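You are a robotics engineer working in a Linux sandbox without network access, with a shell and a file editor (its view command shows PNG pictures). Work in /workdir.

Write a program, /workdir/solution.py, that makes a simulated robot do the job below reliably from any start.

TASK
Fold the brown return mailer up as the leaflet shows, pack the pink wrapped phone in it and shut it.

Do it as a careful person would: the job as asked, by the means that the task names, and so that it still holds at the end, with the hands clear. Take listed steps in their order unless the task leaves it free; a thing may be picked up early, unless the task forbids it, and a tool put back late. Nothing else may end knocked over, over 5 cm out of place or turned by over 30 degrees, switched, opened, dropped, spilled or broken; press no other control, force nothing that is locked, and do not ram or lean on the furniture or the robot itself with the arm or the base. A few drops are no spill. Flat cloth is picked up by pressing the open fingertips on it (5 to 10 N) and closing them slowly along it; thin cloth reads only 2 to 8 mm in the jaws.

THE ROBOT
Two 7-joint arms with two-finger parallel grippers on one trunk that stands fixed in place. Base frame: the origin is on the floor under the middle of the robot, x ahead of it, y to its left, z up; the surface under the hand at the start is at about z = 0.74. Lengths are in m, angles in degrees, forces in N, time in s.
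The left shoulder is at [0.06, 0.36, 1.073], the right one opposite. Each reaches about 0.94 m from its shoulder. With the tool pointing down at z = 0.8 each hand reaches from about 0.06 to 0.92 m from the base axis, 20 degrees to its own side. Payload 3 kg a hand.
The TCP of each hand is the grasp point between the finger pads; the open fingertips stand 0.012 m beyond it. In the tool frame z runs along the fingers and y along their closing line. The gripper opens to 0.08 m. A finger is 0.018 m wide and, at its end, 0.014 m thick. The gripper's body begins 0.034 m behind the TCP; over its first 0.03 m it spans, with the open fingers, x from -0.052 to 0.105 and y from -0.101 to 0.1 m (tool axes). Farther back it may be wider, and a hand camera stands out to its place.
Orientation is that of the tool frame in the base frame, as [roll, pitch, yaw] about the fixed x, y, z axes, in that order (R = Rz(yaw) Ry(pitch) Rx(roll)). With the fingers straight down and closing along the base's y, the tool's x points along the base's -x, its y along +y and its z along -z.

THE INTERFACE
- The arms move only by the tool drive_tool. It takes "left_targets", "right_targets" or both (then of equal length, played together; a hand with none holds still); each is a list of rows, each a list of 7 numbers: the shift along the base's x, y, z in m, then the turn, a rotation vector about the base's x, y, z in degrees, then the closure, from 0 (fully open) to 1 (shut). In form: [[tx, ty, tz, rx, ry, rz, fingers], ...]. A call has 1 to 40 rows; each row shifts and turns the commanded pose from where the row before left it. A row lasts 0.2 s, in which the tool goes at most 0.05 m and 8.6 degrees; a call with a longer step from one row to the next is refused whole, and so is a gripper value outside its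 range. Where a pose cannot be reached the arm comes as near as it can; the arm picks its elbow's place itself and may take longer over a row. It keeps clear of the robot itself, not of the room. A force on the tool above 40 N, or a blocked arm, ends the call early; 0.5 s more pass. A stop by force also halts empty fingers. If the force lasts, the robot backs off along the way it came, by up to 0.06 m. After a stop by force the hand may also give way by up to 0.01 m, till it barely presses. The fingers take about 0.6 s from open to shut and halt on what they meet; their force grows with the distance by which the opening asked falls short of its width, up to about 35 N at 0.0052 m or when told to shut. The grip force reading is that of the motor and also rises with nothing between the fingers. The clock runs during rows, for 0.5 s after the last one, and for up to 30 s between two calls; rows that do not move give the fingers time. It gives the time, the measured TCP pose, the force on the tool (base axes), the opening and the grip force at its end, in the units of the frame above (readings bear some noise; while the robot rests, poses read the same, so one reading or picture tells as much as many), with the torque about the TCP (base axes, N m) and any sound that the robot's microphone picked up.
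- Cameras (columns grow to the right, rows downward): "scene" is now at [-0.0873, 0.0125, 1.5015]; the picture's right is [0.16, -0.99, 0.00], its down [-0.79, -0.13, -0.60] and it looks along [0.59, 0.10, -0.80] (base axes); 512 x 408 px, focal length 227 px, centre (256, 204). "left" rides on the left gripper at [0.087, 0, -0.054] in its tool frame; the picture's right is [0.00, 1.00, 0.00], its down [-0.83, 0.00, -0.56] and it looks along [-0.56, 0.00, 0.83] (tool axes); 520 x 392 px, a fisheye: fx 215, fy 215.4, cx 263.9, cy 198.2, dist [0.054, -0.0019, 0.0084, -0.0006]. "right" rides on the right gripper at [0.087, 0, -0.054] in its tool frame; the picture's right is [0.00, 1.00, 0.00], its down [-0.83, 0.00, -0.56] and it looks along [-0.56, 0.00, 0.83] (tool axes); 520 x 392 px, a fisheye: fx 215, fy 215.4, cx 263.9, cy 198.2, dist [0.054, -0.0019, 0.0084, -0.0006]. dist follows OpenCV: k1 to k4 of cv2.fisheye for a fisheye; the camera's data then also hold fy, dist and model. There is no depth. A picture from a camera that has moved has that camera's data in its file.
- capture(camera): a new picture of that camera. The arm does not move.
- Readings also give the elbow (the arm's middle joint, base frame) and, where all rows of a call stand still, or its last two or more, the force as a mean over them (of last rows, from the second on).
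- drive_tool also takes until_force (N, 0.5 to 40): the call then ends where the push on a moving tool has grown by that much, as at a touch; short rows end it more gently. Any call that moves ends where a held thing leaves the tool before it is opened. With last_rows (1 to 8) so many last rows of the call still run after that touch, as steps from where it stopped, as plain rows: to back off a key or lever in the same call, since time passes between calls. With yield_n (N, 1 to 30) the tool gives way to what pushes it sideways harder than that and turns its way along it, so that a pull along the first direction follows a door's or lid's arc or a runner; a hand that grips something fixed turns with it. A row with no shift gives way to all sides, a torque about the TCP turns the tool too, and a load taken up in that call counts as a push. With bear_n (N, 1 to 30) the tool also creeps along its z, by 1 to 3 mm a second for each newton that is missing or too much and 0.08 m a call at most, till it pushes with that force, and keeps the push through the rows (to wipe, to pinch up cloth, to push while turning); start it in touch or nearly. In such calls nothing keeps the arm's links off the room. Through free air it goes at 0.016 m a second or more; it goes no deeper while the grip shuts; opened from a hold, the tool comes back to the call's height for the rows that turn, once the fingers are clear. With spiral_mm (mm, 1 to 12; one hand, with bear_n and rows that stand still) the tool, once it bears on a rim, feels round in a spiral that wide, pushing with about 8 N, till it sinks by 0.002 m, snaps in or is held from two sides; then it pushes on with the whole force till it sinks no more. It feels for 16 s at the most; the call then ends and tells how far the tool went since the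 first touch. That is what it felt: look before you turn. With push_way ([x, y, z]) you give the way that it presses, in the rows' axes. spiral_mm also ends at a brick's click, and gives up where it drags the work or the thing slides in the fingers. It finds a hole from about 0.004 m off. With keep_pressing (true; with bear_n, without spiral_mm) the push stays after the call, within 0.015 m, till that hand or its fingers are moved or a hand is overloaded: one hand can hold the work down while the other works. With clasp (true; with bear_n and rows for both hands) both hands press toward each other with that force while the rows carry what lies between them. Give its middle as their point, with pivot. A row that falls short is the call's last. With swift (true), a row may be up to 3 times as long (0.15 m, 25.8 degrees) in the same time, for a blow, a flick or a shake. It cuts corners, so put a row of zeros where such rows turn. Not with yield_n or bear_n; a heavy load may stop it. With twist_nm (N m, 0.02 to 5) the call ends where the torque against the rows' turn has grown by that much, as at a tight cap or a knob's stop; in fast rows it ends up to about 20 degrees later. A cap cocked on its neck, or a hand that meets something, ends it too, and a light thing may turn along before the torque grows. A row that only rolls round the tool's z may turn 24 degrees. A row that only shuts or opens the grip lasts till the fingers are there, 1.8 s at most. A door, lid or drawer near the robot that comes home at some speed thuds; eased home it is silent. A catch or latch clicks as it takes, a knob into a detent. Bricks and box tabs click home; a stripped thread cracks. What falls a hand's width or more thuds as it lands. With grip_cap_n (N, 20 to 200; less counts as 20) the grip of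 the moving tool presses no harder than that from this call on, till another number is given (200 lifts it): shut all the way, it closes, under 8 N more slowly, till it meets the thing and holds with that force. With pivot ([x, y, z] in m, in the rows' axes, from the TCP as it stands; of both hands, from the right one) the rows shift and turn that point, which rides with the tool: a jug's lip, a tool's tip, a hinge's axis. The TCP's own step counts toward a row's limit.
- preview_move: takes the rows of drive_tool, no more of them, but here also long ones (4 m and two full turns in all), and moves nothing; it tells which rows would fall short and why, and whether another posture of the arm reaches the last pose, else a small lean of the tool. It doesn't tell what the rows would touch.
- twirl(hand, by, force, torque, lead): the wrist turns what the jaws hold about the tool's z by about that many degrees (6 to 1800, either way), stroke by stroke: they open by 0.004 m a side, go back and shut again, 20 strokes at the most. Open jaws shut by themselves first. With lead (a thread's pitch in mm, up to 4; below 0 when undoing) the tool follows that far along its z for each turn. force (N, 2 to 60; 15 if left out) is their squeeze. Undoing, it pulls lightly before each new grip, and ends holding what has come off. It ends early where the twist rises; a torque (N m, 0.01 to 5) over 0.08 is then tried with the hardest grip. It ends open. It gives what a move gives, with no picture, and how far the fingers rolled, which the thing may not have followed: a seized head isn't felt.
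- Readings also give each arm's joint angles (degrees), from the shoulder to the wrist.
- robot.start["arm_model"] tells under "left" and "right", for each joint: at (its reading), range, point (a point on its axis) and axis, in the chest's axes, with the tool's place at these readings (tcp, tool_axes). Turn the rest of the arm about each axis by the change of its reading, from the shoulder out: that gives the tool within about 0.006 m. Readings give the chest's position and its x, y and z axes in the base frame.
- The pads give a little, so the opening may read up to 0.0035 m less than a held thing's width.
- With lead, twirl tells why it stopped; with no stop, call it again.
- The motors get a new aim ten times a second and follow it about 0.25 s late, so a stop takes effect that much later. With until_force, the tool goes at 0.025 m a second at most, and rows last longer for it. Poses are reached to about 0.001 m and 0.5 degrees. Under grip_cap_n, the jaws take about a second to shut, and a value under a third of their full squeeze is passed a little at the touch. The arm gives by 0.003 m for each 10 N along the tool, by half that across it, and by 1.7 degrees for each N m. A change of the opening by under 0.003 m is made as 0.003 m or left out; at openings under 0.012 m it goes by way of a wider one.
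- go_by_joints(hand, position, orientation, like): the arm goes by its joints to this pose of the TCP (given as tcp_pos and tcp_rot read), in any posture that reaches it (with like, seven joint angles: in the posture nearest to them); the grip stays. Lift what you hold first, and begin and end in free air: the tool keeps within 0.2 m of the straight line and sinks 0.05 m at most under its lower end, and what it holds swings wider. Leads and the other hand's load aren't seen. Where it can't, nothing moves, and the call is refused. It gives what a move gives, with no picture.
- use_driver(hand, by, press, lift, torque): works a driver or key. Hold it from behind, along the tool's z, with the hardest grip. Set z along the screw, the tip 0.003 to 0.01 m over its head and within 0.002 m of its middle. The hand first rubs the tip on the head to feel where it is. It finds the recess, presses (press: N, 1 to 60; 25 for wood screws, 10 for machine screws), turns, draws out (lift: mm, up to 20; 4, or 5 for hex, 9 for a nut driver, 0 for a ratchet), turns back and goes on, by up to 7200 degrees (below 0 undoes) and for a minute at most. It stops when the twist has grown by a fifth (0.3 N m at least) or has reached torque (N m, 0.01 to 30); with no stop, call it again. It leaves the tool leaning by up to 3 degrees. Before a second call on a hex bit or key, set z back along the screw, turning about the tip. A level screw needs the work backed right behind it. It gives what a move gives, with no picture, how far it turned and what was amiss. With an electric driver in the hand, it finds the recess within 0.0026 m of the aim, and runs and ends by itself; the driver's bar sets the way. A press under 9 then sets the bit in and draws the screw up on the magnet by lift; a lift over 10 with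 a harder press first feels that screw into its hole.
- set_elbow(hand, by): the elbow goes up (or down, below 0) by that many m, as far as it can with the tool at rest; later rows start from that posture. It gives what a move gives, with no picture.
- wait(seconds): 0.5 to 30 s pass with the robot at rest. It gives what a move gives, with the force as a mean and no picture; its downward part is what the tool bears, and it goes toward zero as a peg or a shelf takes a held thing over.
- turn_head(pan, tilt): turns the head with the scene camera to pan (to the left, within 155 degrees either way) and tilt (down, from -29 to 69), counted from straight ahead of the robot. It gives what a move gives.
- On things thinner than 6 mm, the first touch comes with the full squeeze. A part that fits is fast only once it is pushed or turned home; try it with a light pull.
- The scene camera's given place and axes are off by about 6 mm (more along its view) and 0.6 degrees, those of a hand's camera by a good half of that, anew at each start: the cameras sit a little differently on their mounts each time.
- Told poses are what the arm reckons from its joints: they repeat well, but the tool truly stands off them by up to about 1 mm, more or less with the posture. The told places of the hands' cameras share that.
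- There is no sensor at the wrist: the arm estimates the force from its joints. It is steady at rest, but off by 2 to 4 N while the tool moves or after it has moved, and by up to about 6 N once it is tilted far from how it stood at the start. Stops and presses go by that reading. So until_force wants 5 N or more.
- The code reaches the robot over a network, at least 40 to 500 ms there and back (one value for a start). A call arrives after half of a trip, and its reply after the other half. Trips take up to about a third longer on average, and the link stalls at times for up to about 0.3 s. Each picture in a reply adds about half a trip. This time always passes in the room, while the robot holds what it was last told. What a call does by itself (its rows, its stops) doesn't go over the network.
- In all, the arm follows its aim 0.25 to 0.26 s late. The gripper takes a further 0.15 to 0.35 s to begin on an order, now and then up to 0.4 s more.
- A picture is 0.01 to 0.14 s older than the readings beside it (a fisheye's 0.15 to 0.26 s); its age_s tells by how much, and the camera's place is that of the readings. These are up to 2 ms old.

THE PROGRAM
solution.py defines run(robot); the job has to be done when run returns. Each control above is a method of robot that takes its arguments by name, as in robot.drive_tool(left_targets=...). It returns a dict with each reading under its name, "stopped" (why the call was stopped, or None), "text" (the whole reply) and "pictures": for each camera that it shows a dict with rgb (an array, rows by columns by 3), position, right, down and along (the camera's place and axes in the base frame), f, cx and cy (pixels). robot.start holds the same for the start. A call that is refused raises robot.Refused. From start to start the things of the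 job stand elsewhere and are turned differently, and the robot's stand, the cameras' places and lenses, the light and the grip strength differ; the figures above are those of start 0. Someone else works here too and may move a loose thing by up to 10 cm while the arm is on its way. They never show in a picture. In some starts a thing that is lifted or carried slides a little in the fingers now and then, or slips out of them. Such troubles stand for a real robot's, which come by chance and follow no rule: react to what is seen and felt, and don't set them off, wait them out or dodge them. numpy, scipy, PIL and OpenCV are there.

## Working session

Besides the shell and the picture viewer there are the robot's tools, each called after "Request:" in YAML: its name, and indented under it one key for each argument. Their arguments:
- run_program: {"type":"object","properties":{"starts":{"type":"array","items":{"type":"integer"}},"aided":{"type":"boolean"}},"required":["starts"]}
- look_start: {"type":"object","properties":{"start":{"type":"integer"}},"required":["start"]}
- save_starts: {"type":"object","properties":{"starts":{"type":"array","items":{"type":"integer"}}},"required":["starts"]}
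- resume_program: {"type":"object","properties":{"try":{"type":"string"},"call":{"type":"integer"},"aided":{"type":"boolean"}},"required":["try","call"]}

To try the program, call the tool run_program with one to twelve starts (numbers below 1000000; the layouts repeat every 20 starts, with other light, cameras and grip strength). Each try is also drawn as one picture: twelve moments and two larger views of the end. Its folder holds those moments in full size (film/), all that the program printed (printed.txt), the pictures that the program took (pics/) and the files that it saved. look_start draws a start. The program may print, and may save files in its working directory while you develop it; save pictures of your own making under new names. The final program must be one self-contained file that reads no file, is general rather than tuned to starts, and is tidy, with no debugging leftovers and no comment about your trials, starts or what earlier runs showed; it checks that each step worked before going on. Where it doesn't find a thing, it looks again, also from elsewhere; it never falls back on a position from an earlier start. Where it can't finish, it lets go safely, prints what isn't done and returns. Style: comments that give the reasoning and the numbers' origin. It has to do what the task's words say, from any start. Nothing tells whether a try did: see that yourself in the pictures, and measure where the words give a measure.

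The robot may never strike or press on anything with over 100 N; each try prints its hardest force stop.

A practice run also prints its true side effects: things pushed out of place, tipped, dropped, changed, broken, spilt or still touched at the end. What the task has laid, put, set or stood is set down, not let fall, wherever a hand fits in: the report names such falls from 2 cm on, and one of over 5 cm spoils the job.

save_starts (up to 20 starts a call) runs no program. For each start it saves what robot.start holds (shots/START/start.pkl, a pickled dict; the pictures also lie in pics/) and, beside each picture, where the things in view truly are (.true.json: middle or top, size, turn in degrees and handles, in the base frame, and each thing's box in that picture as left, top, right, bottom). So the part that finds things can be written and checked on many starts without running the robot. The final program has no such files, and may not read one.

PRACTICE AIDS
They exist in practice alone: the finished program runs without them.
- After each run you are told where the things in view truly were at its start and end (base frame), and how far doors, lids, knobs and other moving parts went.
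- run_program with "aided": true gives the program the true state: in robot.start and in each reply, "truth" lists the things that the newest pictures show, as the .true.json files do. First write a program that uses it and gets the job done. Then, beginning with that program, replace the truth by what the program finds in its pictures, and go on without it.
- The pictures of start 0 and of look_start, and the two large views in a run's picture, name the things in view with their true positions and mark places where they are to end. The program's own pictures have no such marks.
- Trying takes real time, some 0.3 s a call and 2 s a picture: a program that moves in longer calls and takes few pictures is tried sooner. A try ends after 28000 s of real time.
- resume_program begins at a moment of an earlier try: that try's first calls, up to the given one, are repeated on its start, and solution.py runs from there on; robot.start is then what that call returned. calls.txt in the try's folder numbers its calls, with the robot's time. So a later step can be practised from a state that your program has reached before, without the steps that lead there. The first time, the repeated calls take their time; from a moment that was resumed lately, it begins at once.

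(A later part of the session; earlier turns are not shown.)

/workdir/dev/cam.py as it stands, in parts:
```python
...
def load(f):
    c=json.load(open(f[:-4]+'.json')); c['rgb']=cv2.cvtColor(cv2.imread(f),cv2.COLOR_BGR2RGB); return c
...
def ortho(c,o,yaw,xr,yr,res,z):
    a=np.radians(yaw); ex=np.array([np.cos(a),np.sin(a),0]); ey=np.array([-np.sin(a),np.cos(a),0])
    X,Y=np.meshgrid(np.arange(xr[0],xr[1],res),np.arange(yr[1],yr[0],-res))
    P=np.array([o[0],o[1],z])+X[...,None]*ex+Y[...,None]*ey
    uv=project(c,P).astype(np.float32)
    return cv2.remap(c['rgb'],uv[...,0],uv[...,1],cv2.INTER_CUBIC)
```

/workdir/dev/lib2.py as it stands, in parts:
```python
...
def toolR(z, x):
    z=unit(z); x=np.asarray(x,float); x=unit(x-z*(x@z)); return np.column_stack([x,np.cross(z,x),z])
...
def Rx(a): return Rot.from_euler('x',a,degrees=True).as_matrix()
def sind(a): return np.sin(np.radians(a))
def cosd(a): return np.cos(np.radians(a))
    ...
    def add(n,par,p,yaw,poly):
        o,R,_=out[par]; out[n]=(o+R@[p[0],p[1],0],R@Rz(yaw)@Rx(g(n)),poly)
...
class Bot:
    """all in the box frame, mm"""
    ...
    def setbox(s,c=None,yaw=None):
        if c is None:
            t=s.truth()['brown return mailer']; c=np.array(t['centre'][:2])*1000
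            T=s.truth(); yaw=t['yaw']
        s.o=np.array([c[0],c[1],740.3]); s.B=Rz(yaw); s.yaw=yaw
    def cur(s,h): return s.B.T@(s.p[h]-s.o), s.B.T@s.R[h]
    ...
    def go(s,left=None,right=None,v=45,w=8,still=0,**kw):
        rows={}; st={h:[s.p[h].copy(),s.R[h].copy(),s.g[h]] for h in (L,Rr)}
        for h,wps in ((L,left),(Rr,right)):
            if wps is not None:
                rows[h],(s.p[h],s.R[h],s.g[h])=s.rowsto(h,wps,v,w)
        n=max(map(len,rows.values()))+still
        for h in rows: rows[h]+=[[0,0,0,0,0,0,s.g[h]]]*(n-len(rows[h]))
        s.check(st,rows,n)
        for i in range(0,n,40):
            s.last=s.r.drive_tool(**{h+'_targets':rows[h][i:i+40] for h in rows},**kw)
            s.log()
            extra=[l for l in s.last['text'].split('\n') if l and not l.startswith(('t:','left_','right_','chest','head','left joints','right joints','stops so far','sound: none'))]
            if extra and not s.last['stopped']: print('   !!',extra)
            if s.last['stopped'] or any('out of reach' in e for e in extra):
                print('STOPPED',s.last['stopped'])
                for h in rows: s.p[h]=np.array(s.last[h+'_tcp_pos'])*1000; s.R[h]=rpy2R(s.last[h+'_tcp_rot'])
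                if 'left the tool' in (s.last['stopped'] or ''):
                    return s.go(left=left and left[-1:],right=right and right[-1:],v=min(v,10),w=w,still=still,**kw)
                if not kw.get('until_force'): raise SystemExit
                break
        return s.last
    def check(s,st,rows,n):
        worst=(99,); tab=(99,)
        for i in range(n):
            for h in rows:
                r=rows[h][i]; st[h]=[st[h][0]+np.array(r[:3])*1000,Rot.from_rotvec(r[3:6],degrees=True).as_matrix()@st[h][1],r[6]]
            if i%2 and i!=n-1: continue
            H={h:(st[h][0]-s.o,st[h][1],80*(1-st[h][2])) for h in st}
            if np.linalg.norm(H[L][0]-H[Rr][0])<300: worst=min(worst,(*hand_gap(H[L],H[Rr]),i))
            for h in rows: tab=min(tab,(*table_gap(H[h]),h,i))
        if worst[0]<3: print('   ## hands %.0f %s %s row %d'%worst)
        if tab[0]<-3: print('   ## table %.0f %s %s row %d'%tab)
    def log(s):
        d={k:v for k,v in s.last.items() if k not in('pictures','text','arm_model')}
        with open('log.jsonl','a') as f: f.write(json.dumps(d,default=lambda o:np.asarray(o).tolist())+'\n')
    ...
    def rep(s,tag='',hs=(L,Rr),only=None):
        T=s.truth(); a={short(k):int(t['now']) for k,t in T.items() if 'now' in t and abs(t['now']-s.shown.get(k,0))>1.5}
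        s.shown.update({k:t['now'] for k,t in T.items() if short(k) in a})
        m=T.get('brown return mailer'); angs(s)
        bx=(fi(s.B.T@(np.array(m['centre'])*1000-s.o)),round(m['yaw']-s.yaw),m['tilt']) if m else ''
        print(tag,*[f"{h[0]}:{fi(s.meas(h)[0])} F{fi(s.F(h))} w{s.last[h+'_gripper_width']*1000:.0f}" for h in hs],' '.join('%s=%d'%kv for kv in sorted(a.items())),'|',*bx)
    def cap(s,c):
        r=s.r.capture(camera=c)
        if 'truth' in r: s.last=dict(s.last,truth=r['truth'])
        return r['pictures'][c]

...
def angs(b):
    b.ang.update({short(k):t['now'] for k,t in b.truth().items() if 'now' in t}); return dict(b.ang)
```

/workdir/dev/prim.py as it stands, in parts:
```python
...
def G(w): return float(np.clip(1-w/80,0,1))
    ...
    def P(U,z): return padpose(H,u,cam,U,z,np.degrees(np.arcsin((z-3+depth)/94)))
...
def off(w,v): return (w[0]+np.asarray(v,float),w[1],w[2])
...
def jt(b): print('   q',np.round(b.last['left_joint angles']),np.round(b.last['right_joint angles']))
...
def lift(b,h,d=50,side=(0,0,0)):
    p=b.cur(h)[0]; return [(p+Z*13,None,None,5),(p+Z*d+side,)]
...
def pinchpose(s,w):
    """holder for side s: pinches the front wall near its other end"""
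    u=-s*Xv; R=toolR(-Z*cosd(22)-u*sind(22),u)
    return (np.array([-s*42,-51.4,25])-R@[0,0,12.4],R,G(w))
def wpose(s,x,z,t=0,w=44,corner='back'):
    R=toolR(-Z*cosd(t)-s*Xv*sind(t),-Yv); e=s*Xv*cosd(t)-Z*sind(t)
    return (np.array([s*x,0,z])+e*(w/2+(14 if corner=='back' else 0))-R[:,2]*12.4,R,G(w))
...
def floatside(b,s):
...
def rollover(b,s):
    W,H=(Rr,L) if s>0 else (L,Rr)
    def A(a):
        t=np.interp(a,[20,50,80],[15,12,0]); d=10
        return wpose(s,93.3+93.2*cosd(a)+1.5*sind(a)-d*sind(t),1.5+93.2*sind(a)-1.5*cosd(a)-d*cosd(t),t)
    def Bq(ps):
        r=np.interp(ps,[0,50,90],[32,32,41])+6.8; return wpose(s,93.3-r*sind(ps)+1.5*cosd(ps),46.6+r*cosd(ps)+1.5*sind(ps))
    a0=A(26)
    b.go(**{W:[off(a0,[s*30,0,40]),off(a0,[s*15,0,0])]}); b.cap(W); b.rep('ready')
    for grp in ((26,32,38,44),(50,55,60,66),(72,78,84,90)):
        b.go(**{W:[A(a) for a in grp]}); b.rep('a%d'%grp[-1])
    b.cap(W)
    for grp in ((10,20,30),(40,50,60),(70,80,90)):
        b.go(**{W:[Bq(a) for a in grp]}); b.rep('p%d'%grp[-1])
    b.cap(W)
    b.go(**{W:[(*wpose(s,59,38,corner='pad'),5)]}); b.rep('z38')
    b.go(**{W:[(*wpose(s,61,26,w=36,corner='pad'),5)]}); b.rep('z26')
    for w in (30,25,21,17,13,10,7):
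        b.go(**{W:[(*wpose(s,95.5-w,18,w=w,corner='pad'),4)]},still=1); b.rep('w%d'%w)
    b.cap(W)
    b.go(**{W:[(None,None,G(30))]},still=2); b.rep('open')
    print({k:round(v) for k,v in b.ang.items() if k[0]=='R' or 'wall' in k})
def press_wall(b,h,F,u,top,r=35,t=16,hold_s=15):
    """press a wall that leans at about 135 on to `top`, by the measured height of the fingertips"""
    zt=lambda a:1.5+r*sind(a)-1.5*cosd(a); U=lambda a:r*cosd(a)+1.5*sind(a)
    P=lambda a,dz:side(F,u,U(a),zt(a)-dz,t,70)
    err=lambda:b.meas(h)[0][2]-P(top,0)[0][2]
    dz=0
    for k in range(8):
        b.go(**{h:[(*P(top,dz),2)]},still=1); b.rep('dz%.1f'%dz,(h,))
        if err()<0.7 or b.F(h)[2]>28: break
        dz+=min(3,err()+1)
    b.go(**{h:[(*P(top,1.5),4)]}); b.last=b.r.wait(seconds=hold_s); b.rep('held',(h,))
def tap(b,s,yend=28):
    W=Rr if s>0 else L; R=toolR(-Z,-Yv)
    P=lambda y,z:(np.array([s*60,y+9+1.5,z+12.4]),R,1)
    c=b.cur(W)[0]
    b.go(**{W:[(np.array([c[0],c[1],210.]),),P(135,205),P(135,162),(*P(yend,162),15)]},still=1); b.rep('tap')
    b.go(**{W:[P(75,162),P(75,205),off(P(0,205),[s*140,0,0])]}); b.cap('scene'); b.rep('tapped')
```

```bash
cd /workdir; python3 - <<'E'
import json
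for l in open('/workdir/runs/070_start17/log.jsonl'):
    d=json.loads(l)
    if d['t']>265: print(d['t'],{k:v for k,v in d.items() if not k.startswith(('left_','right_','chest','head','truth','t'))},d['right_grasp_force'],d['right_gripper_width'])
E
grep -n '!!' runs/070_start17/printed.txt; tail -12 runs/070_start17/calls.txt; ls runs/070_start17/pics | tail -4
```

```text
266.2 {'stopped': None, "right joints allow a turn about the tool's z of": [80.0, -290.0]} 0.2 0.0365
267.6 {'stopped': None, "right joints allow a turn about the tool's z of": [80.0, -290.0]} 0.8 0.0307
268.6 {'stopped': None, "right joints allow a turn about the tool's z of": [80.0, -290.0]} 1.3 0.0249
270.4 {'stopped': 'stopped in row 2 (right hand): the held thing left the tool; the commanded pose is now the measured one', "right joints allow a turn about the tool's z of": [80.0, -290.0], 'stopped in row 2 (right hand)': 'the held thing left the tool; the commanded pose is now the measured one'} 0.4 0.0212
271.4 {'stopped': None, "right joints allow a turn about the tool's z of": [80.0, -290.0]} 0.3 0.0212
272.4 {'stopped': None, "right joints allow a turn about the tool's z of": [80.0, -290.0]} 1.0 0.0174
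273.9 {'stopped': None, "right joints allow a turn about the tool's z of": [80.0, -290.0]} 1.1 0.0136
275.0 {'stopped': 'stopped in row 2 (right hand): the held thing left the tool; the commanded pose is now the measured one', "right joints allow a turn about the tool's z of": [80.0, -290.0], 'stopped in row 2 (right hand)': 'the held thing left the tool; the commanded pose is now the measured one'} 1.2 0.0096
276.0 {'stopped': None, "right joints allow a turn about the tool's z of": [80.0, -290.0]} 1.8 0.0096
277.5 {'stopped': None, "right joints allow a turn about the tool's z of": [80.0, -290.0]} 20.1 0.0093
279.2 {'stopped': None, "right joints allow a turn about the tool's z of": [80.0, -290.0]} 0.0 0.0304
117 266.2 s drive_tool
118 267.6 s drive_tool
119 268.6 s drive_tool
120 270.4 s drive_tool
121 271.4 s drive_tool
122 272.4 s drive_tool
123 273.9 s drive_tool
124 275.0 s drive_tool
125 276.0 s drive_tool
126 277.5 s drive_tool
127 277.6 s capture
128 279.2 s drive_tool
146_right.json
146_right.png
159_right.json
159_right.png
```

```bash
cd /workdir; python3 - <<'E'
import json
seen=set()
for l in open('/workdir/runs/070_start17/log.jsonl'):
    d=json.loads(l)
    for k in d:
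        if k not in seen: seen.add(k); print(d['t'],k,str(d[k])[:80])
    if d['t']>265:
        T={t['name'][20:]:t['now'] for t in d['truth'] if 'now' in t}
        print(d['t'],[T.get(k) for k in ('right outer wall','right wall top','right inner wall','back wall','front wall','right back ear')])
E
```

```text
228.6 stopped None
228.6 t 228.6
228.6 left_tcp_pos [0.4343, 0.2612, 0.9103]
228.6 left_tcp_rot [-179.8, 21.9, 90.2]
228.6 left_ft_force [-0.3, 0.9, -0.9]
228.6 left_wrist_torque [0.03, -0.07, -0.05]
228.6 left_gripper_width 0.08
228.6 left_grasp_force 0.2
228.6 left_joint angles [52.5, -14.2, -44.4, 159.7, 24.5, 29.6, -102.4]
228.6 left_elbow [0.0929, 0.411, 1.394]
228.6 right_tcp_pos [0.4614, -0.0491, 0.9169]
228.6 right_tcp_rot [179.9, 7.7, 179.8]
228.6 right_ft_force [1.2, -1.2, -1.2]
228.6 right_wrist_torque [-0.02, 0.09, 0.04]
228.6 right_gripper_width 0.0757
228.6 right_grasp_force 0.1
228.6 right_joint angles [112.6, 18.2, -71.9, 138.9, 23.7, 31.5, 22.9]
228.6 right_elbow [0.0851, -0.2159, 1.3651]
228.6 chest position [-0.0001, 0.0001, 1.0731]
228.6 chest axes [[1.0, 0.0, 0.0001], [0.0, 1.0, 0.0], [-0.0001, 0.0, 1.0]]
228.6 head pan, tilt [-2.8, 54.7]
228.6 truth [{'name': 'brown return mailer', 'centre': [0.484, 0.111, 0.742], 'size': [0.186
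233.2 left_mean force [-0.68, -2.07, 0.24]
233.2 right_mean force [-0.01, 0.08, -1.73]
233.2 left joints allow a turn about the tool's z of [70.0, -250.0]
233.2 right joints allow a turn about the tool's z of [260.0, -70.0]
266.2 [90.5, 99.2, 27.7, 86.9, 89.8, 90.0]
267.6 [90.5, 99.0, 42.8, 86.9, 89.8, 89.9]
268.6 [90.4, 98.8, 52.1, 86.9, 89.9, 89.7]
270.4 stopped in row 2 (right hand) the held thing left the tool; the commanded pose is now the measured one
270.4 [87.9, 76.2, 85.0, 86.8, 89.8, 89.2]
271.4 [88.0, 78.9, 82.2, 86.8, 89.9, 89.2]
272.4 [88.4, 82.0, 84.1, 86.8, 90.0, 89.3]
273.9 [89.2, 71.9, 101.6, 86.8, 90.0, 89.4]
275.0 [89.7, 74.9, 105.0, 86.8, 90.0, 89.5]
276.0 [89.6, 76.5, 103.2, 86.8, 90.0, 89.4]
277.5 [89.7, 77.1, 103.2, 86.8, 89.9, 89.4]
279.2 [89.5, 78.5, 100.4, 86.8, 89.8, 89.4]
```

```bash
cd /workdir; python3 - <<'E'
s=open('/workdir/dev/lib2.py').read()
s=s.replace("if extra and not s.last['stopped']: print('   !!',extra)","extra=[e for e in extra if not e.startswith('stopped')]\n            if extra: print('   !!',extra)")
s=s.replace("        if worst[0]<3:","        if worst[0]<0:")
open('/workdir/dev/lib2.py','w').write(s)
E
cat > dev/e48.py <<'E'
def ra(b,S='R'): print('     ',{k:round(v,1) for k,v in b.ang.items() if k[0]==S and k[1:] in('out','top','inn') or 'wall' in k})
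def run(robot):
    b=Bot(robot); b.cap('right'); b.setbox(); b.g[L]=1; s=1; W=Rr
    b.go(right=[(b.cur(W)[0]+Z*45,None,None,10)]); b.rep('up'); ra(b)
    R=toolR(-Z,-Yv); P=lambda z:(np.array([95,0,z+12.4]),R,1)
    b.go(right=[P(62)],still=4)
    for z in (50,48,46.5,45,43.5,42):
        b.go(right=[(*P(z),3)],still=1); b.rep('z%g'%z,(W,)); ra(b)
    b.go(right=[P(80)]); b.cap(W); b.rep('up'); ra(b)
    b.go(left=[(None,None,G(40))],still=2); b.rep('free'); ra(b)
E
cat dev/lib2.py dev/prim.py dev/e48.py > solution.py
```

```text
(no output)
```

Request:
resume_program:
  try: "070_start17"
  call: 128
  aided: true

```text
start 17: the program ran to its end; ended at 293 s after 12 calls; force stops 0; side effects: none; picture: runs/071_start17/film.png
truly, at the start (base frame, m): brown return mailer middle [0.426, 0.065, 0.741], turned -17.0 degrees; pink wrapped phone middle [0.539, -0.114, 0.751], turned 156.0 degrees; brown return mailer inside top [0.427, 0.068, 0.743], turned -17.0 degrees; red front shell middle [0.564, -0.318, 0.751], turned -90.0 degrees; white keypad middle [0.424, -0.318, 0.756], turned -90.0 degrees; brown return mailer right front ear middle [0.512, -0.038, 0.741], turned to -0.0 degrees (shut 90.0, open 0.0); green keypad board middle [0.564, -0.403, 0.754], turned -90.0 degrees; small display middle [0.424, -0.403, 0.755], turned -90.0 degrees; large parts board middle [0.507, -0.403, 0.746], turned -90.0 degrees; brown return mailer front wall middle [0.405, -0.006, 0.741], turned to 0.0 degrees (shut 90.0, open 0.0); brown return mailer tuck flap middle [0.49, 0.27, 0.741], turned to -0.0 degrees (shut 90.0, open 0.0); brown return mailer right inner wall middle [0.586, 0.016, 0.741], turned to 0.0 degrees (shut 90.0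, open 0.0); brown return mailer right wall top middle [0.562, 0.023, 0.741], turned to 0.0 degrees (shut 90.0, open 0.0); brown return mailer lid middle [0.469, 0.205, 0.741], turned to -0.0 degrees (shut 90.0, open 0.0); brown return mailer right outer wall middle [0.537, 0.03, 0.741], turned to -0.0 degrees (shut 90.0, open 0.0); brown return mailer left lid wing middle [0.376, 0.235, 0.741], turned to 0.0 degrees (shut 90.0, open 0.0)
truly, at the end (base frame, m): brown return mailer middle [0.484, 0.111, 0.741], turned -90.0 degrees; pink wrapped phone middle [0.65, -0.125, 0.751], turned 176.0 degrees; brown return mailer inside top [0.488, 0.111, 0.743], turned -90.0 degrees; brown return mailer right wall top middle [0.483, 0.021, 0.787], turned to 87.9 degrees (shut 90.0, open 0.0); brown return mailer front wall middle [0.433, 0.111, 0.764], turned to 90.0 degrees (shut 90.0, open 0.0); brown return mailer left front ear middle [0.455, 0.202, 0.763], turned to 86.7 degrees (shut 90.0, open 0.0); brown return mailer right lid wing middle [0.537, 0.013, 0.838], turned to 0.3 degrees (shut 90.0, open 0.0); brown return mailer right inner wall middle [0.483, 0.024, 0.765], turned to 91.1 degrees (shut 90.0, open 0.0); brown return mailer right outer wall middle [0.483, 0.017, 0.764], turned to 89.3 degrees (shut 90.0, open 0.0); brown return mailer right back ear middle [0.514, 0.02, 0.763], turned to 89.4 degrees (shut 90.0, open 0.0); brown return mailer right front ear middle [0.454, 0.021, 0.763], turned to 89.4 degrees (shut 90.0, open 0.0); brown return mailer left outer wall middle [0.485, 0.227, 0.742], turned to 0.9 degrees (shut 90.0, open 0.0); brown return mailer left back ear middle [0.515, 0.203, 0.763], turned to 84.5 degrees (shut 90.0, open 0.0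); brown return mailer lid middle [0.538, 0.11, 0.836], turned to 0.7 degrees (shut 90.0, open 0.0); brown return mailer left wall top middle [0.485, 0.253, 0.742], turned to 0.0 degrees (shut 90.0, open 0.0); brown return mailer back wall middle [0.536, 0.11, 0.764], turned to 88.3 degrees (shut 90.0, open 0.0)
truly, parts that move: brown return mailer right front ear turns from 90 (shut) to 0 (open) degrees: -0 at the start, -0 to 90.1 on the way, 89.4 at the end; brown return mailer front wall turns from 90 (shut) to 0 (open) degrees: 0 at the start, 0 to 90.2 on the way, 90 at the end; brown return mailer tuck flap turns from 90 (shut) to 0 (open) degrees: -0 at the start, -0 to 8.6 on the way, 8.6 at the end; brown return mailer right inner wall turns from 90 (shut) to 0 (open) degrees: 0 at the start, 0 to 105 on the way, 91.1 at the end; brown return mailer right wall top turns from 90 (shut) to 0 (open) degrees: 0 at the start, 0 to 99.2 on the way, 87.9 at the end; brown return mailer lid turns from 90 (shut) to 0 (open) degrees: -0 at the start, -0 to 12.4 on the way, 0.7 at the end; brown return mailer right outer wall turns from 90 (shut) to 0 (open) degrees: -0 at the start, -0 to 90.6 on the way, 89.3 at the end; brown return mailer left lid wing turns from 90 (shut) to 0 (open) degrees: 0 at the start, 0 to 0.1 on the way, 0.1 at the end
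up l:-46,-51,36 F-0,-0,1 w3 r:92,-0,76 F1,1,-1 w30 Lbear=84 Lfear=86 Rbear=89 Rfear=89 Rinn=99 Rout=89 Rtop=79 bwall=86 fwall=89 | 0,0,2 0 0
      {'Rtop': 79.2, 'fwall': 89.8, 'Rinn': 99.8, 'Rout': 89.4, 'bwall': 86.8}
z50 r:94,-0,62 F1,1,-1 w0  | 0,0,2 0 0
      {'Rtop': 79.9, 'fwall': 89.8, 'Rinn': 99.0, 'Rout': 89.4, 'bwall': 86.8}
   !! ['heard: click']
z48 r:94,-0,60 F-1,0,2 w0 Rinn=97 Rtop=81 | 0,0,2 0 0
      {'Rtop': 81.1, 'fwall': 89.8, 'Rinn': 97.9, 'Rout': 89.4, 'bwall': 88.0}
z46.5 r:94,-0,60 F-2,0,4 w0  | 0,0,2 0 0
      {'Rtop': 81.1, 'fwall': 89.9, 'Rinn': 97.9, 'Rout': 89.4, 'bwall': 88.1}
z45 r:94,-0,60 F-1,-1,6 w0  | 0,0,2 0 0
      {'Rtop': 81.1, 'fwall': 89.8, 'Rinn': 97.9, 'Rout': 89.4, 'bwall': 88.1}
z43.5 r:94,-0,60 F0,-2,11 w0 Rinn=95 Rtop=83 | 0,0,2 0 0
      {'Rtop': 83.3, 'fwall': 89.8, 'Rinn': 95.7, 'Rout': 89.4, 'bwall': 88.1}
z42 r:94,-0,60 F1,-3,13 w0 Rinn=91 Rtop=87 | 0,0,2 0 0
      {'Rtop': 87.9, 'fwall': 89.8, 'Rinn': 91.2, 'Rout': 89.4, 'bwall': 88.2}
up l:-46,-51,36 F0,1,-1 w3 r:94,-0,93 F-0,0,-0 w0  | 0,0,2 0 0
      {'Rtop': 87.9, 'fwall': 90.0, 'Rinn': 91.1, 'Rout': 89.3, 'bwall': 88.3}
free l:-46,-51,36 F0,1,-0 w40 r:94,-0,93 F-0,0,-0 w0  | 0,0,1 0 0
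      {'Rtop': 87.9, 'fwall': 90.0, 'Rinn': 91.1, 'Rout': 89.3, 'bwall': 88.3}
```

```bash
cd /workdir; python3 - <<'E'
s=open('/workdir/dev/prim.py').read()
s=s.replace("R=toolR(-Z*cosd(22)-u*sind(22),u)\n    return (np.array([-s*42,-51.4,25])","R=Rx(2)@toolR(-Z*cosd(22)-u*sind(22),u)\n    return (np.array([-s*42,-52.2,25])")
i=s.index("    for w in (30,25,21,17,13,10,7):"); j=s.index("def press_wall")
s=s[:i]+"""    for x,z in ((66,18),(70.5,13.5),(75,10.5),(79,8.5),(83,7),(87,6.5)):
        b.go(**{W:[(*wpose(s,x,z,w=95.5-x,corner='pad'),4)]},still=1); b.rep('x%d'%x); ra(b,'R' if s>0 else 'L')
    b.cap(W)
    b.go(**{W:[(None,None,G(26))]},still=2); b.rep('open')
    b.go(**{W:[(b.cur(W)[0]+Z*58,None,None,10)]})
    P=lambda z:(np.array([s*95,0,z+12.4]),toolR(-Z,-Yv),1)
    b.go(**{W:[P(62)]},still=3); b.go(**{W:[(*P(50),6),(*P(42),2)]},still=1); b.rep('ridge'); ra(b,'R' if s>0 else 'L')
    b.go(**{W:[P(70)],H:[(None,None,G(40))]},still=2)
    b.go(**{W:[off(P(130),[s*80,0,0])],H:lift(b,H,70)+[(b.cur(H)[0]+[-s*80,-20,120],)]})
def ra(b,S='R'): print('     ',{k:round(v,1) for k,v in b.ang.items() if k[0]==S and k[1:] in('out','top','inn') or 'wall' in k})
"""+s[j:]
s=s.replace("def tap(b,s,yend=28)","def tap(b,s,yend=38)")
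open('/workdir/dev/prim.py','w').write(s)
E
cat > dev/e49.py <<'E'
def run(robot):
    b=Bot(robot); b.cap('right'); b.setbox()
    b.go(right=[(np.array([170,-20,150]),)],left=lift(b,L,70)+[(np.array([-200,-40,150]),)]); jt(b)
    floatside(b,-1); jt(b); rollover(b,-1); jt(b); b.cap('scene'); b.rep()
E
cat dev/lib2.py dev/prim.py dev/e49.py > solution.py; tail -2 runs/071_start17/calls.txt
```

```text
139 291.6 s capture
140 293.2 s drive_tool
```

Request:
resume_program:
  try: "071_start17"
  call: 140
  aided: true

```text
start 17: the program ran to its end; ended at 351 s after 39 calls; force stops 0; side effects: none; picture: runs/072_start17/film.png
truly, at the start (base frame, m): brown return mailer middle [0.426, 0.065, 0.741], turned -17.0 degrees; pink wrapped phone middle [0.539, -0.114, 0.751], turned 156.0 degrees; brown return mailer inside top [0.427, 0.068, 0.743], turned -17.0 degrees; red front shell middle [0.564, -0.318, 0.751], turned -90.0 degrees; white keypad middle [0.424, -0.318, 0.756], turned -90.0 degrees; brown return mailer right front ear middle [0.512, -0.038, 0.741], turned to -0.0 degrees (shut 90.0, open 0.0); green keypad board middle [0.564, -0.403, 0.754], turned -90.0 degrees; small display middle [0.424, -0.403, 0.755], turned -90.0 degrees; large parts board middle [0.507, -0.403, 0.746], turned -90.0 degrees; brown return mailer front wall middle [0.405, -0.006, 0.741], turned to 0.0 degrees (shut 90.0, open 0.0); brown return mailer tuck flap middle [0.49, 0.27, 0.741], turned to -0.0 degrees (shut 90.0, open 0.0); brown return mailer right inner wall middle [0.586, 0.016, 0.741], turned to 0.0 degrees (shut 90.0, open 0.0); brown return mailer right wall top middle [0.562, 0.023, 0.741], turned to 0.0 degrees (shut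 90.0, open 0.0); brown return mailer lid middle [0.469, 0.205, 0.741], turned to -0.0 degrees (shut 90.0, open 0.0); brown return mailer right outer wall middle [0.537, 0.03, 0.741], turned to -0.0 degrees (shut 90.0, open 0.0); brown return mailer left lid wing middle [0.376, 0.235, 0.741], turned to 0.0 degrees (shut 90.0, open 0.0)
truly, at the end (base frame, m): brown return mailer middle [0.484, 0.111, 0.741], turned -90.0 degrees; pink wrapped phone middle [0.65, -0.125, 0.751], turned 176.0 degrees; brown return mailer inside top [0.488, 0.111, 0.743], turned -90.0 degrees; brown return mailer left lid wing middle [0.539, 0.208, 0.838], turned to -0.2 degrees (shut 90.0, open 0.0); brown return mailer left wall top middle [0.484, 0.201, 0.788], turned to 70.5 degrees (shut 90.0, open 0.0); brown return mailer right wall top middle [0.484, 0.02, 0.787], turned to 87.9 degrees (shut 90.0, open 0.0); brown return mailer right lid wing middle [0.539, 0.013, 0.838], turned to 0.3 degrees (shut 90.0, open 0.0); brown return mailer left outer wall middle [0.484, 0.204, 0.764], turned to 89.6 degrees (shut 90.0, open 0.0); brown return mailer left inner wall middle [0.484, 0.197, 0.767], turned to 107.0 degrees (shut 90.0, open 0.0); brown return mailer left front ear middle [0.453, 0.201, 0.763], turned to 89.4 degrees (shut 90.0, open 0.0); brown return mailer right outer wall middle [0.484, 0.017, 0.764], turned to 89.3 degrees (shut 90.0, open 0.0); brown return mailer right inner wall middle [0.484, 0.024, 0.765], turned to 91.1 degrees (shut 90.0, open 0.0); brown return mailer right back ear middle [0.514, 0.021, 0.763], turned to 89.4 degrees (shut 90.0, open 0.0); brown return mailer tuck flap middle [0.541, 0.11, 0.905], turned to 1.4 degrees (shut 90.0, open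 0.0); brown return mailer front wall middle [0.431, 0.111, 0.764], turned to 88.3 degrees (shut 90.0, open 0.0); brown return mailer lid middle [0.539, 0.111, 0.836], turned to -1.2 degrees (shut 90.0, open 0.0)
truly, parts that move: brown return mailer right front ear turns from 90 (shut) to 0 (open) degrees: -0 at the start, -0 to 89.4 on the way, 89.4 at the end; brown return mailer front wall turns from 90 (shut) to 0 (open) degrees: 0 at the start, 0 to 90 on the way, 88.3 at the end; brown return mailer tuck flap turns from 90 (shut) to 0 (open) degrees: -0 at the start, -0 to 1.5 on the way, 1.4 at the end; brown return mailer right inner wall turns from 90 (shut) to 0 (open) degrees: 0 at the start, 0 to 100.4 on the way, 91.1 at the end; brown return mailer right wall top turns from 90 (shut) to 0 (open) degrees: 0 at the start, 0 to 87.9 on the way, 87.9 at the end; brown return mailer lid turns from 90 (shut) to 0 (open) degrees: -0 at the start, -1.2 to 1.2 on the way, -1.2 at the end; brown return mailer right outer wall turns from 90 (shut) to 0 (open) degrees: -0 at the start, -0 to 89.5 on the way, 89.3 at the end; brown return mailer left lid wing turns from 90 (shut) to 0 (open) degrees: 0 at the start, -0.2 to 0.1 on the way, -0.2 at the end
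80 F-1,-1,1 w0 r:47,-53,35 F1,0,3 w3 Linn=7 Lout=58 Ltop=8 | -1,0,2 0 1
rel l:-209,-22,58 F0,-1,0 w0 r:48,-53,35 F-0,1,1 w3 Linn=1 Lout=26 Ltop=1 | -1,0,2 0 1
   q [  45.   24.  -47.  145.   77.   54. -157.] [ 17.  36.  28. 132.   0.  -1. -53.]
ready l:-229,-0,35 F2,0,1 w44 r:47,-53,35 F0,-2,8 w3  | -1,0,2 0 1
a44 l:-197,-1,60 F-2,0,-0 w44 r:48,-53,35 F1,-1,6 w3 Linn=3 Lout=42 Ltop=3 | -0,-1,2 0 0
a66 l:-169,-1,85 F-1,-0,0 w44 r:48,-53,35 F-2,1,3 w3 Lbear=86 Linn=6 Lout=60 Ltop=7 | 0,0,2 0 0
a90 l:-131,-1,98 F-0,-0,1 w44 r:48,-53,35 F-1,0,3 w3 Lbear=88 Lfear=88 Lout=84 | 0,0,2 0 0
p30 l:-112,-1,94 F-1,-0,0 w43 r:48,-53,35 F0,-1,4 w3 Linn=12 Lout=90 Ltop=17 | -0,-1,2 0 0
p60 l:-96,-0,81 F-3,-0,-1 w43 r:48,-53,35 F1,-1,5 w3 Ltop=47 | -0,-1,2 0 0
p90 l:-81,-1,61 F1,0,1 w44 r:48,-53,35 F1,0,1 w3 Linn=10 Ltop=79 | 0,0,2 0 0
z38 l:-81,-0,51 F0,-0,1 w44 r:48,-53,35 F0,0,3 w3 Ltop=96 | 0,0,1 0 0
z26 l:-78,-1,40 F-1,-1,2 w36 r:48,-53,35 F-1,-0,3 w3 Linn=25 Ltop=99 | -1,-1,1 0 0
x66 l:-80,-1,31 F1,-1,-1 w29 r:48,-53,35 F0,1,2 w3 Linn=45 | 0,0,1 0 0
      {'fwall': 88.3, 'Linn': 45.7, 'Ltop': 98.5, 'Lout': 90.0, 'bwall': 88.6}
x70 l:-83,-1,27 F1,-2,-0 w26 r:47,-53,35 F-1,1,2 w3 Linn=54 | -1,-1,1 0 0
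      {'fwall': 88.3, 'Linn': 54.0, 'Ltop': 98.8, 'Lout': 90.2, 'bwall': 88.6}
STOPPED stopped in row 2 (left hand): the held thing left the tool; the commanded pose is now the measured one
x75 l:-84,-0,23 F-3,-1,2 w21 r:48,-53,35 F1,1,0 w3 Linn=83 Ltop=79 | 0,0,2 0 0
      {'fwall': 88.3, 'Linn': 83.3, 'Ltop': 79.9, 'Lout': 90.4, 'bwall': 88.4}
x79 l:-87,-0,21 F-4,-0,2 w14 r:49,-53,35 F3,0,0 w3 Linn=101 Ltop=70 | -0,-1,1 0 0
      {'fwall': 88.3, 'Linn': 101.8, 'Ltop': 70.9, 'Lout': 90.2, 'bwall': 88.4}
STOPPED stopped in row 2 (left hand): the held thing left the tool; the commanded pose is now the measured one
x83 l:-89,-0,21 F-1,-1,1 w11 r:49,-53,35 F0,1,-0 w3 Linn=106 | 1,-0,1 0 0
      {'fwall': 88.3, 'Linn': 106.8, 'Ltop': 70.5, 'Lout': 89.8, 'bwall': 88.4}
x87 l:-90,0,21 F2,-2,3 w9 r:48,-53,35 F-2,2,0 w3 Linn=109 | 0,0,2 0 0
      {'fwall': 88.3, 'Linn': 109.6, 'Ltop': 70.5, 'Lout': 89.9, 'bwall': 88.5}
open l:-90,-0,20 F0,-1,-2 w26 r:48,-53,35 F-1,2,0 w3  | 0,0,2 0 0
ridge l:-95,0,60 F-3,-5,14 w0 r:48,-53,35 F-1,3,-1 w3 Linn=106 | 0,0,1 0 0
      {'fwall': 88.3, 'Linn': 106.8, 'Ltop': 70.7, 'Lout': 89.7, 'bwall': 88.5}
   q [ 88.   4. -77. 151.   7.  28.   4.] [-27.  14.  69. 149.  16.  10. -66.]
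 l:-175,0,143 F-0,-1,-1 w0 r:128,-73,155 F-1,1,-1 w40  | 0,0,1 0 0
```

```bash
cd /workdir; tail -14 runs/072_start17/calls.txt; cat > dev/e50.py <<'E'
def run(robot):
    b=Bot(robot); b.cap('left'); b.setbox(); b.g[Rr]=1; s=-1; W=L
    P=lambda z,w:(np.array([s*90.2,0,z+12.4]),toolR(-Z,-Yv),G(w))
    for w in (11.5,11,10.5,10,9.5,10,10.5):
        b.go(**{W:[P(12,16)]},still=1)
        b.go(**{W:[P(12,w),P(12,w),P(12,w),P(10,w),P(8,w)]},still=1); print(w,b.last[W+'_gripper_width'],b.last[W+'_grasp_force'],b.last['t']); angs(b); ra(b,'L')
E
cat dev/lib2.py dev/prim.py dev/e50.py > solution.py
```

```text
166 332.8 s drive_tool
167 334.1 s drive_tool
168 335.8 s drive_tool
169 337.2 s drive_tool
170 338.2 s drive_tool
171 339.7 s drive_tool
172 339.7 s capture
173 341.8 s drive_tool
174 343.6 s drive_tool
175 345.0 s drive_tool
176 347.0 s drive_tool
177 348.9 s drive_tool
178 351.1 s drive_tool
179 351.2 s capture
```

Request:
resume_program:
  try: "072_start17"
  call: 173
  aided: true

```text
start 17: the program ran to its end; ended at 366 s after 15 calls; force stops 0; side effects: return box front is still touched; return box lid is still touched; return box left dust is still touched; return box left inner is still touched; picture: runs/073_start17/film.png
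truly, at the start (base frame, m): brown return mailer middle [0.426, 0.065, 0.741], turned -17.0 degrees; pink wrapped phone middle [0.539, -0.114, 0.751], turned 156.0 degrees; brown return mailer inside top [0.427, 0.068, 0.743], turned -17.0 degrees; red front shell middle [0.564, -0.318, 0.751], turned -90.0 degrees; white keypad middle [0.424, -0.318, 0.756], turned -90.0 degrees; brown return mailer right front ear middle [0.512, -0.038, 0.741], turned to -0.0 degrees (shut 90.0, open 0.0); green keypad board middle [0.564, -0.403, 0.754], turned -90.0 degrees; small display middle [0.424, -0.403, 0.755], turned -90.0 degrees; large parts board middle [0.507, -0.403, 0.746], turned -90.0 degrees; brown return mailer front wall middle [0.405, -0.006, 0.741], turned to 0.0 degrees (shut 90.0, open 0.0); brown return mailer tuck flap middle [0.49, 0.27, 0.741], turned to -0.0 degrees (shut 90.0, open 0.0); brown return mailer right inner wall middle [0.586, 0.016, 0.741], turned to 0.0 degrees (shut 90.0, open 0.0); brown return mailer right wall top middle [0.562, 0.023, 0.741], turned to 0.0 degrees (shut 90.0, open 0.0); brown return mailer lid middle [0.469, 0.205, 0.741], turned to -0.0 degrees (shut 90.0, open 0.0); brown return mailer right outer wall middle [0.537, 0.03, 0.741], turned to -0.0 degrees (shut 90.0, open 0.0); brown return mailer left lid wing middle [0.376, 0.235, 0.741], turned to 0.0 degrees (shut 90.0, open 0.0)
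truly, at the end (base frame, m): brown return mailer middle [0.484, 0.111, 0.742], turned -90.0 degrees; brown return mailer inside top [0.488, 0.111, 0.743], turned -90.0 degrees; brown return mailer left outer wall middle [0.484, 0.205, 0.764], turned to 89.5 degrees (shut 90.0, open 0.0); brown return mailer left inner wall middle [0.484, 0.198, 0.766], turned to 97.9 degrees (shut 90.0, open 0.0); brown return mailer left wall top middle [0.484, 0.201, 0.787], turned to 82.6 degrees (shut 90.0, open 0.0); brown return mailer left front ear middle [0.454, 0.201, 0.763], turned to 89.4 degrees (shut 90.0, open 0.0); brown return mailer front wall middle [0.432, 0.111, 0.764], turned to 88.4 degrees (shut 90.0, open 0.0); brown return mailer right inner wall middle [0.484, 0.025, 0.765], turned to 91.1 degrees (shut 90.0, open 0.0); brown return mailer right wall top middle [0.484, 0.021, 0.787], turned to 87.9 degrees (shut 90.0, open 0.0); brown return mailer right outer wall middle [0.484, 0.018, 0.764], turned to 89.3 degrees (shut 90.0, open 0.0); brown return mailer right back ear middle [0.514, 0.021, 0.763], turned to 89.4 degrees (shut 90.0, open 0.0); brown return mailer back wall middle [0.536, 0.111, 0.764], turned to 88.7 degrees (shut 90.0, open 0.0); brown return mailer lid middle [0.539, 0.111, 0.836], turned to -2.0 degrees (shut 90.0, open 0.0); brown return mailer right lid wing middle [0.539, 0.013, 0.838], turned to 0.3 degrees (shut 90.0, open 0.0); brown return mailer tuck flap middle [0.543, 0.111, 0.905], turned to 1.4 degrees (shut 90.0, open 0.0); leaflet middle [0.826, 0.107, 0.873], turned -97.0 degrees
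truly, parts that move: brown return mailer right front ear turns from 90 (shut) to 0 (open) degrees: -0 at the start, -0 to 89.4 on the way, 89.4 at the end; brown return mailer front wall turns from 90 (shut) to 0 (open) degrees: 0 at the start, 0 to 90 on the way, 88.4 at the end; brown return mailer tuck flap turns from 90 (shut) to 0 (open) degrees: -0 at the start, -0 to 1.4 on the way, 1.4 at the end; brown return mailer right inner wall turns from 90 (shut) to 0 (open) degrees: 0 at the start, 0 to 91.1 on the way, 91.1 at the end; brown return mailer right wall top turns from 90 (shut) to 0 (open) degrees: 0 at the start, 0 to 87.9 on the way, 87.9 at the end; brown return mailer lid turns from 90 (shut) to 0 (open) degrees: -0 at the start, -2.4 to 0.7 on the way, -2 at the end; brown return mailer right outer wall turns from 90 (shut) to 0 (open) degrees: -0 at the start, -0 to 89.3 on the way, 89.3 at the end; brown return mailer left lid wing turns from 90 (shut) to 0 (open) degrees: 0 at the start, -0.2 to 0.1 on the way, -0.2 at the end
11.5 0.0116 0.5 345.4
      {'Lout': 89.8, 'Linn': 108.0, 'Ltop': 70.5, 'fwall': 88.2, 'bwall': 88.4}
   !! ['heard: click']
11 0.011 0.9 349.0
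      {'Lout': 89.6, 'Linn': 100.2, 'Ltop': 80.3, 'fwall': 88.2, 'bwall': 88.2}
10.5 0.0104 1.0 352.2
      {'Lout': 89.6, 'Linn': 99.8, 'Ltop': 80.7, 'fwall': 88.4, 'bwall': 88.7}
10 0.0107 1.2 355.2
      {'Lout': 89.5, 'Linn': 99.2, 'Ltop': 81.2, 'fwall': 88.4, 'bwall': 88.6}
9.5 0.0096 0.8 358.4
      {'Lout': 89.5, 'Linn': 98.6, 'Ltop': 81.9, 'fwall': 88.4, 'bwall': 88.7}
10 0.0096 1.4 361.9
      {'Lout': 89.5, 'Linn': 98.2, 'Ltop': 82.3, 'fwall': 88.3, 'bwall': 88.7}
10.5 0.0107 0.9 365.6
      {'Lout': 89.5, 'Linn': 97.9, 'Ltop': 82.6, 'fwall': 88.4, 'bwall': 88.7}
```

```bash
cd /workdir; cat dev/cam.py; cat tmp/o.py; ls runs/054_start17/pics runs/043_start17/pics
```

```text
import numpy as np, cv2, json
def load(f):
    c=json.load(open(f[:-4]+'.json')); c['rgb']=cv2.cvtColor(cv2.imread(f),cv2.COLOR_BGR2RGB); return c
def project(c,P):
    P=np.asarray(P,float); d=P-np.asarray(c['position'])
    x=d@np.asarray(c['right']); y=d@np.asarray(c['down']); z=d@np.asarray(c['along'])
    if c.get('model')=='fisheye':
        r=np.hypot(x,y); th=np.arctan2(r,z); k=c['dist']; t2=th*th
        td=th*(1+t2*(k[0]+t2*(k[1]+t2*(k[2]+t2*k[3])))); s=td/np.maximum(r,1e-9)
        return np.stack([c['f']*x*s+c['cx'],c['fy']*y*s+c['cy']],-1)
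    return np.stack([c['f']*x/z+c['cx'],c['f']*y/z+c['cy']],-1)
def ortho(c,o,yaw,xr,yr,res,z):
    a=np.radians(yaw); ex=np.array([np.cos(a),np.sin(a),0]); ey=np.array([-np.sin(a),np.cos(a),0])
    X,Y=np.meshgrid(np.arange(xr[0],xr[1],res),np.arange(yr[1],yr[0],-res))
    P=np.array([o[0],o[1],z])+X[...,None]*ex+Y[...,None]*ey
    uv=project(c,P).astype(np.float32)
    return cv2.remap(c['rgb'],uv[...,0],uv[...,1],cv2.INTER_CUBIC)
import sys; sys.path.insert(0,'dev')
from cam import *
ims=[]
for s in map(int,sys.argv[1:]):
    c=load(f'shots/{s}/pics/000_scene.png')
    im=ortho(c,(0,0),-90,(-0.65,0.45),(0.05,0.95),0.0035,0.7403)[...,::-1].copy()
    for x in np.arange(0.2,0.9,0.1): cv2.line(im,(0,int((0.95-x)/0.0035)),(8,int((0.95-x)/0.0035)),(0,0,255),1)
    cv2.line(im,(int(.65/.0035),245),(int(.65/.0035),257),(0,0,255),1)
    cv2.putText(im,str(s),(12,14),0,0.5,(0,255,255),1); ims.append(im)
cv2.imwrite('tmp/a.png',np.vstack([np.hstack(ims[i:i+4]) for i in range(0,len(ims),4)]))
runs/043_start17/pics:
000_left.json
000_left.png
000_right.json
000_right.png
000_scene.json
000_scene.png
008_left.json
008_left.png
018_scene.json
018_scene.png

runs/054_start17/pics:
000_left.json
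000_left.png
000_right.json
000_right.png
000_scene.json
000_scene.png
011_left.json
011_left.png
014_right.json
014_right.png
028_right.json
028_right.png
042_scene.json
042_scene.png
```

```bash
cd /workdir; python3 - <<'E'
import sys; sys.path.insert(0,'dev')
from cam import *
c=load('runs/054_start17/pics/011_left.png'); print(c['position'])
im=ortho(c,(0.472,0.151),0,(-0.135,0.135),(0.04,0.25),0.00025,0.7433)[...,::-1].copy()
for x in range(-130,131,10): cv2.line(im,(int((x+135)*4),0),(int((x+135)*4),14 if x%50==0 else 6),(0,255,255),1)
for y in range(40,251,10): cv2.line(im,(0,int((250-y)*4)),(14 if y%50==0 else 6,int((250-y)*4)),(0,255,255),1)
cv2.imwrite('tmp/a.png',im)
E
```

```text
[0.4722, 0.4894, 0.8806]
```

View /workdir/tmp/a.png

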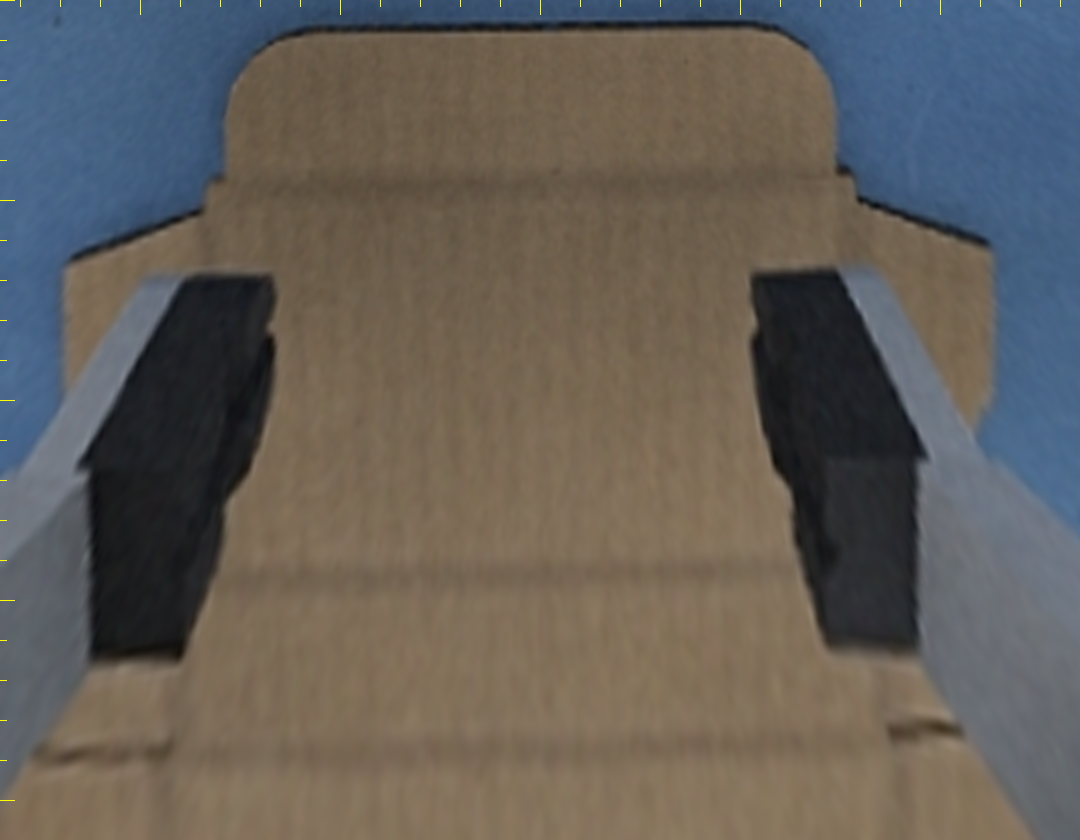

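```bash
cd /workdir; python3 - <<'E'
import sys,json; sys.path.insert(0,'dev')
from cam import *
ims=[]
for s,cam in ((16,'left'),(13,'left'),(14,'left'),(8,'left')):
    c=load(f'shots/{s}/pics/000_{cam}.png')
    t=[t for t in json.load(open(f'shots/{s}/pics/000_scene.true.json'))['things'] if t['name']=='brown return mailer'][0]
    im=ortho(c,t['centre'],t['yaw'],(-0.2,0.2),(-0.11,0.25),0.0006,0.7433)[...,::-1].copy(); ims.append(im)
cv2.imwrite('tmp/a.png',np.vstack([np.hstack(ims[:2]),np.hstack(ims[2:])]))
E
```

```text
(no output)
```

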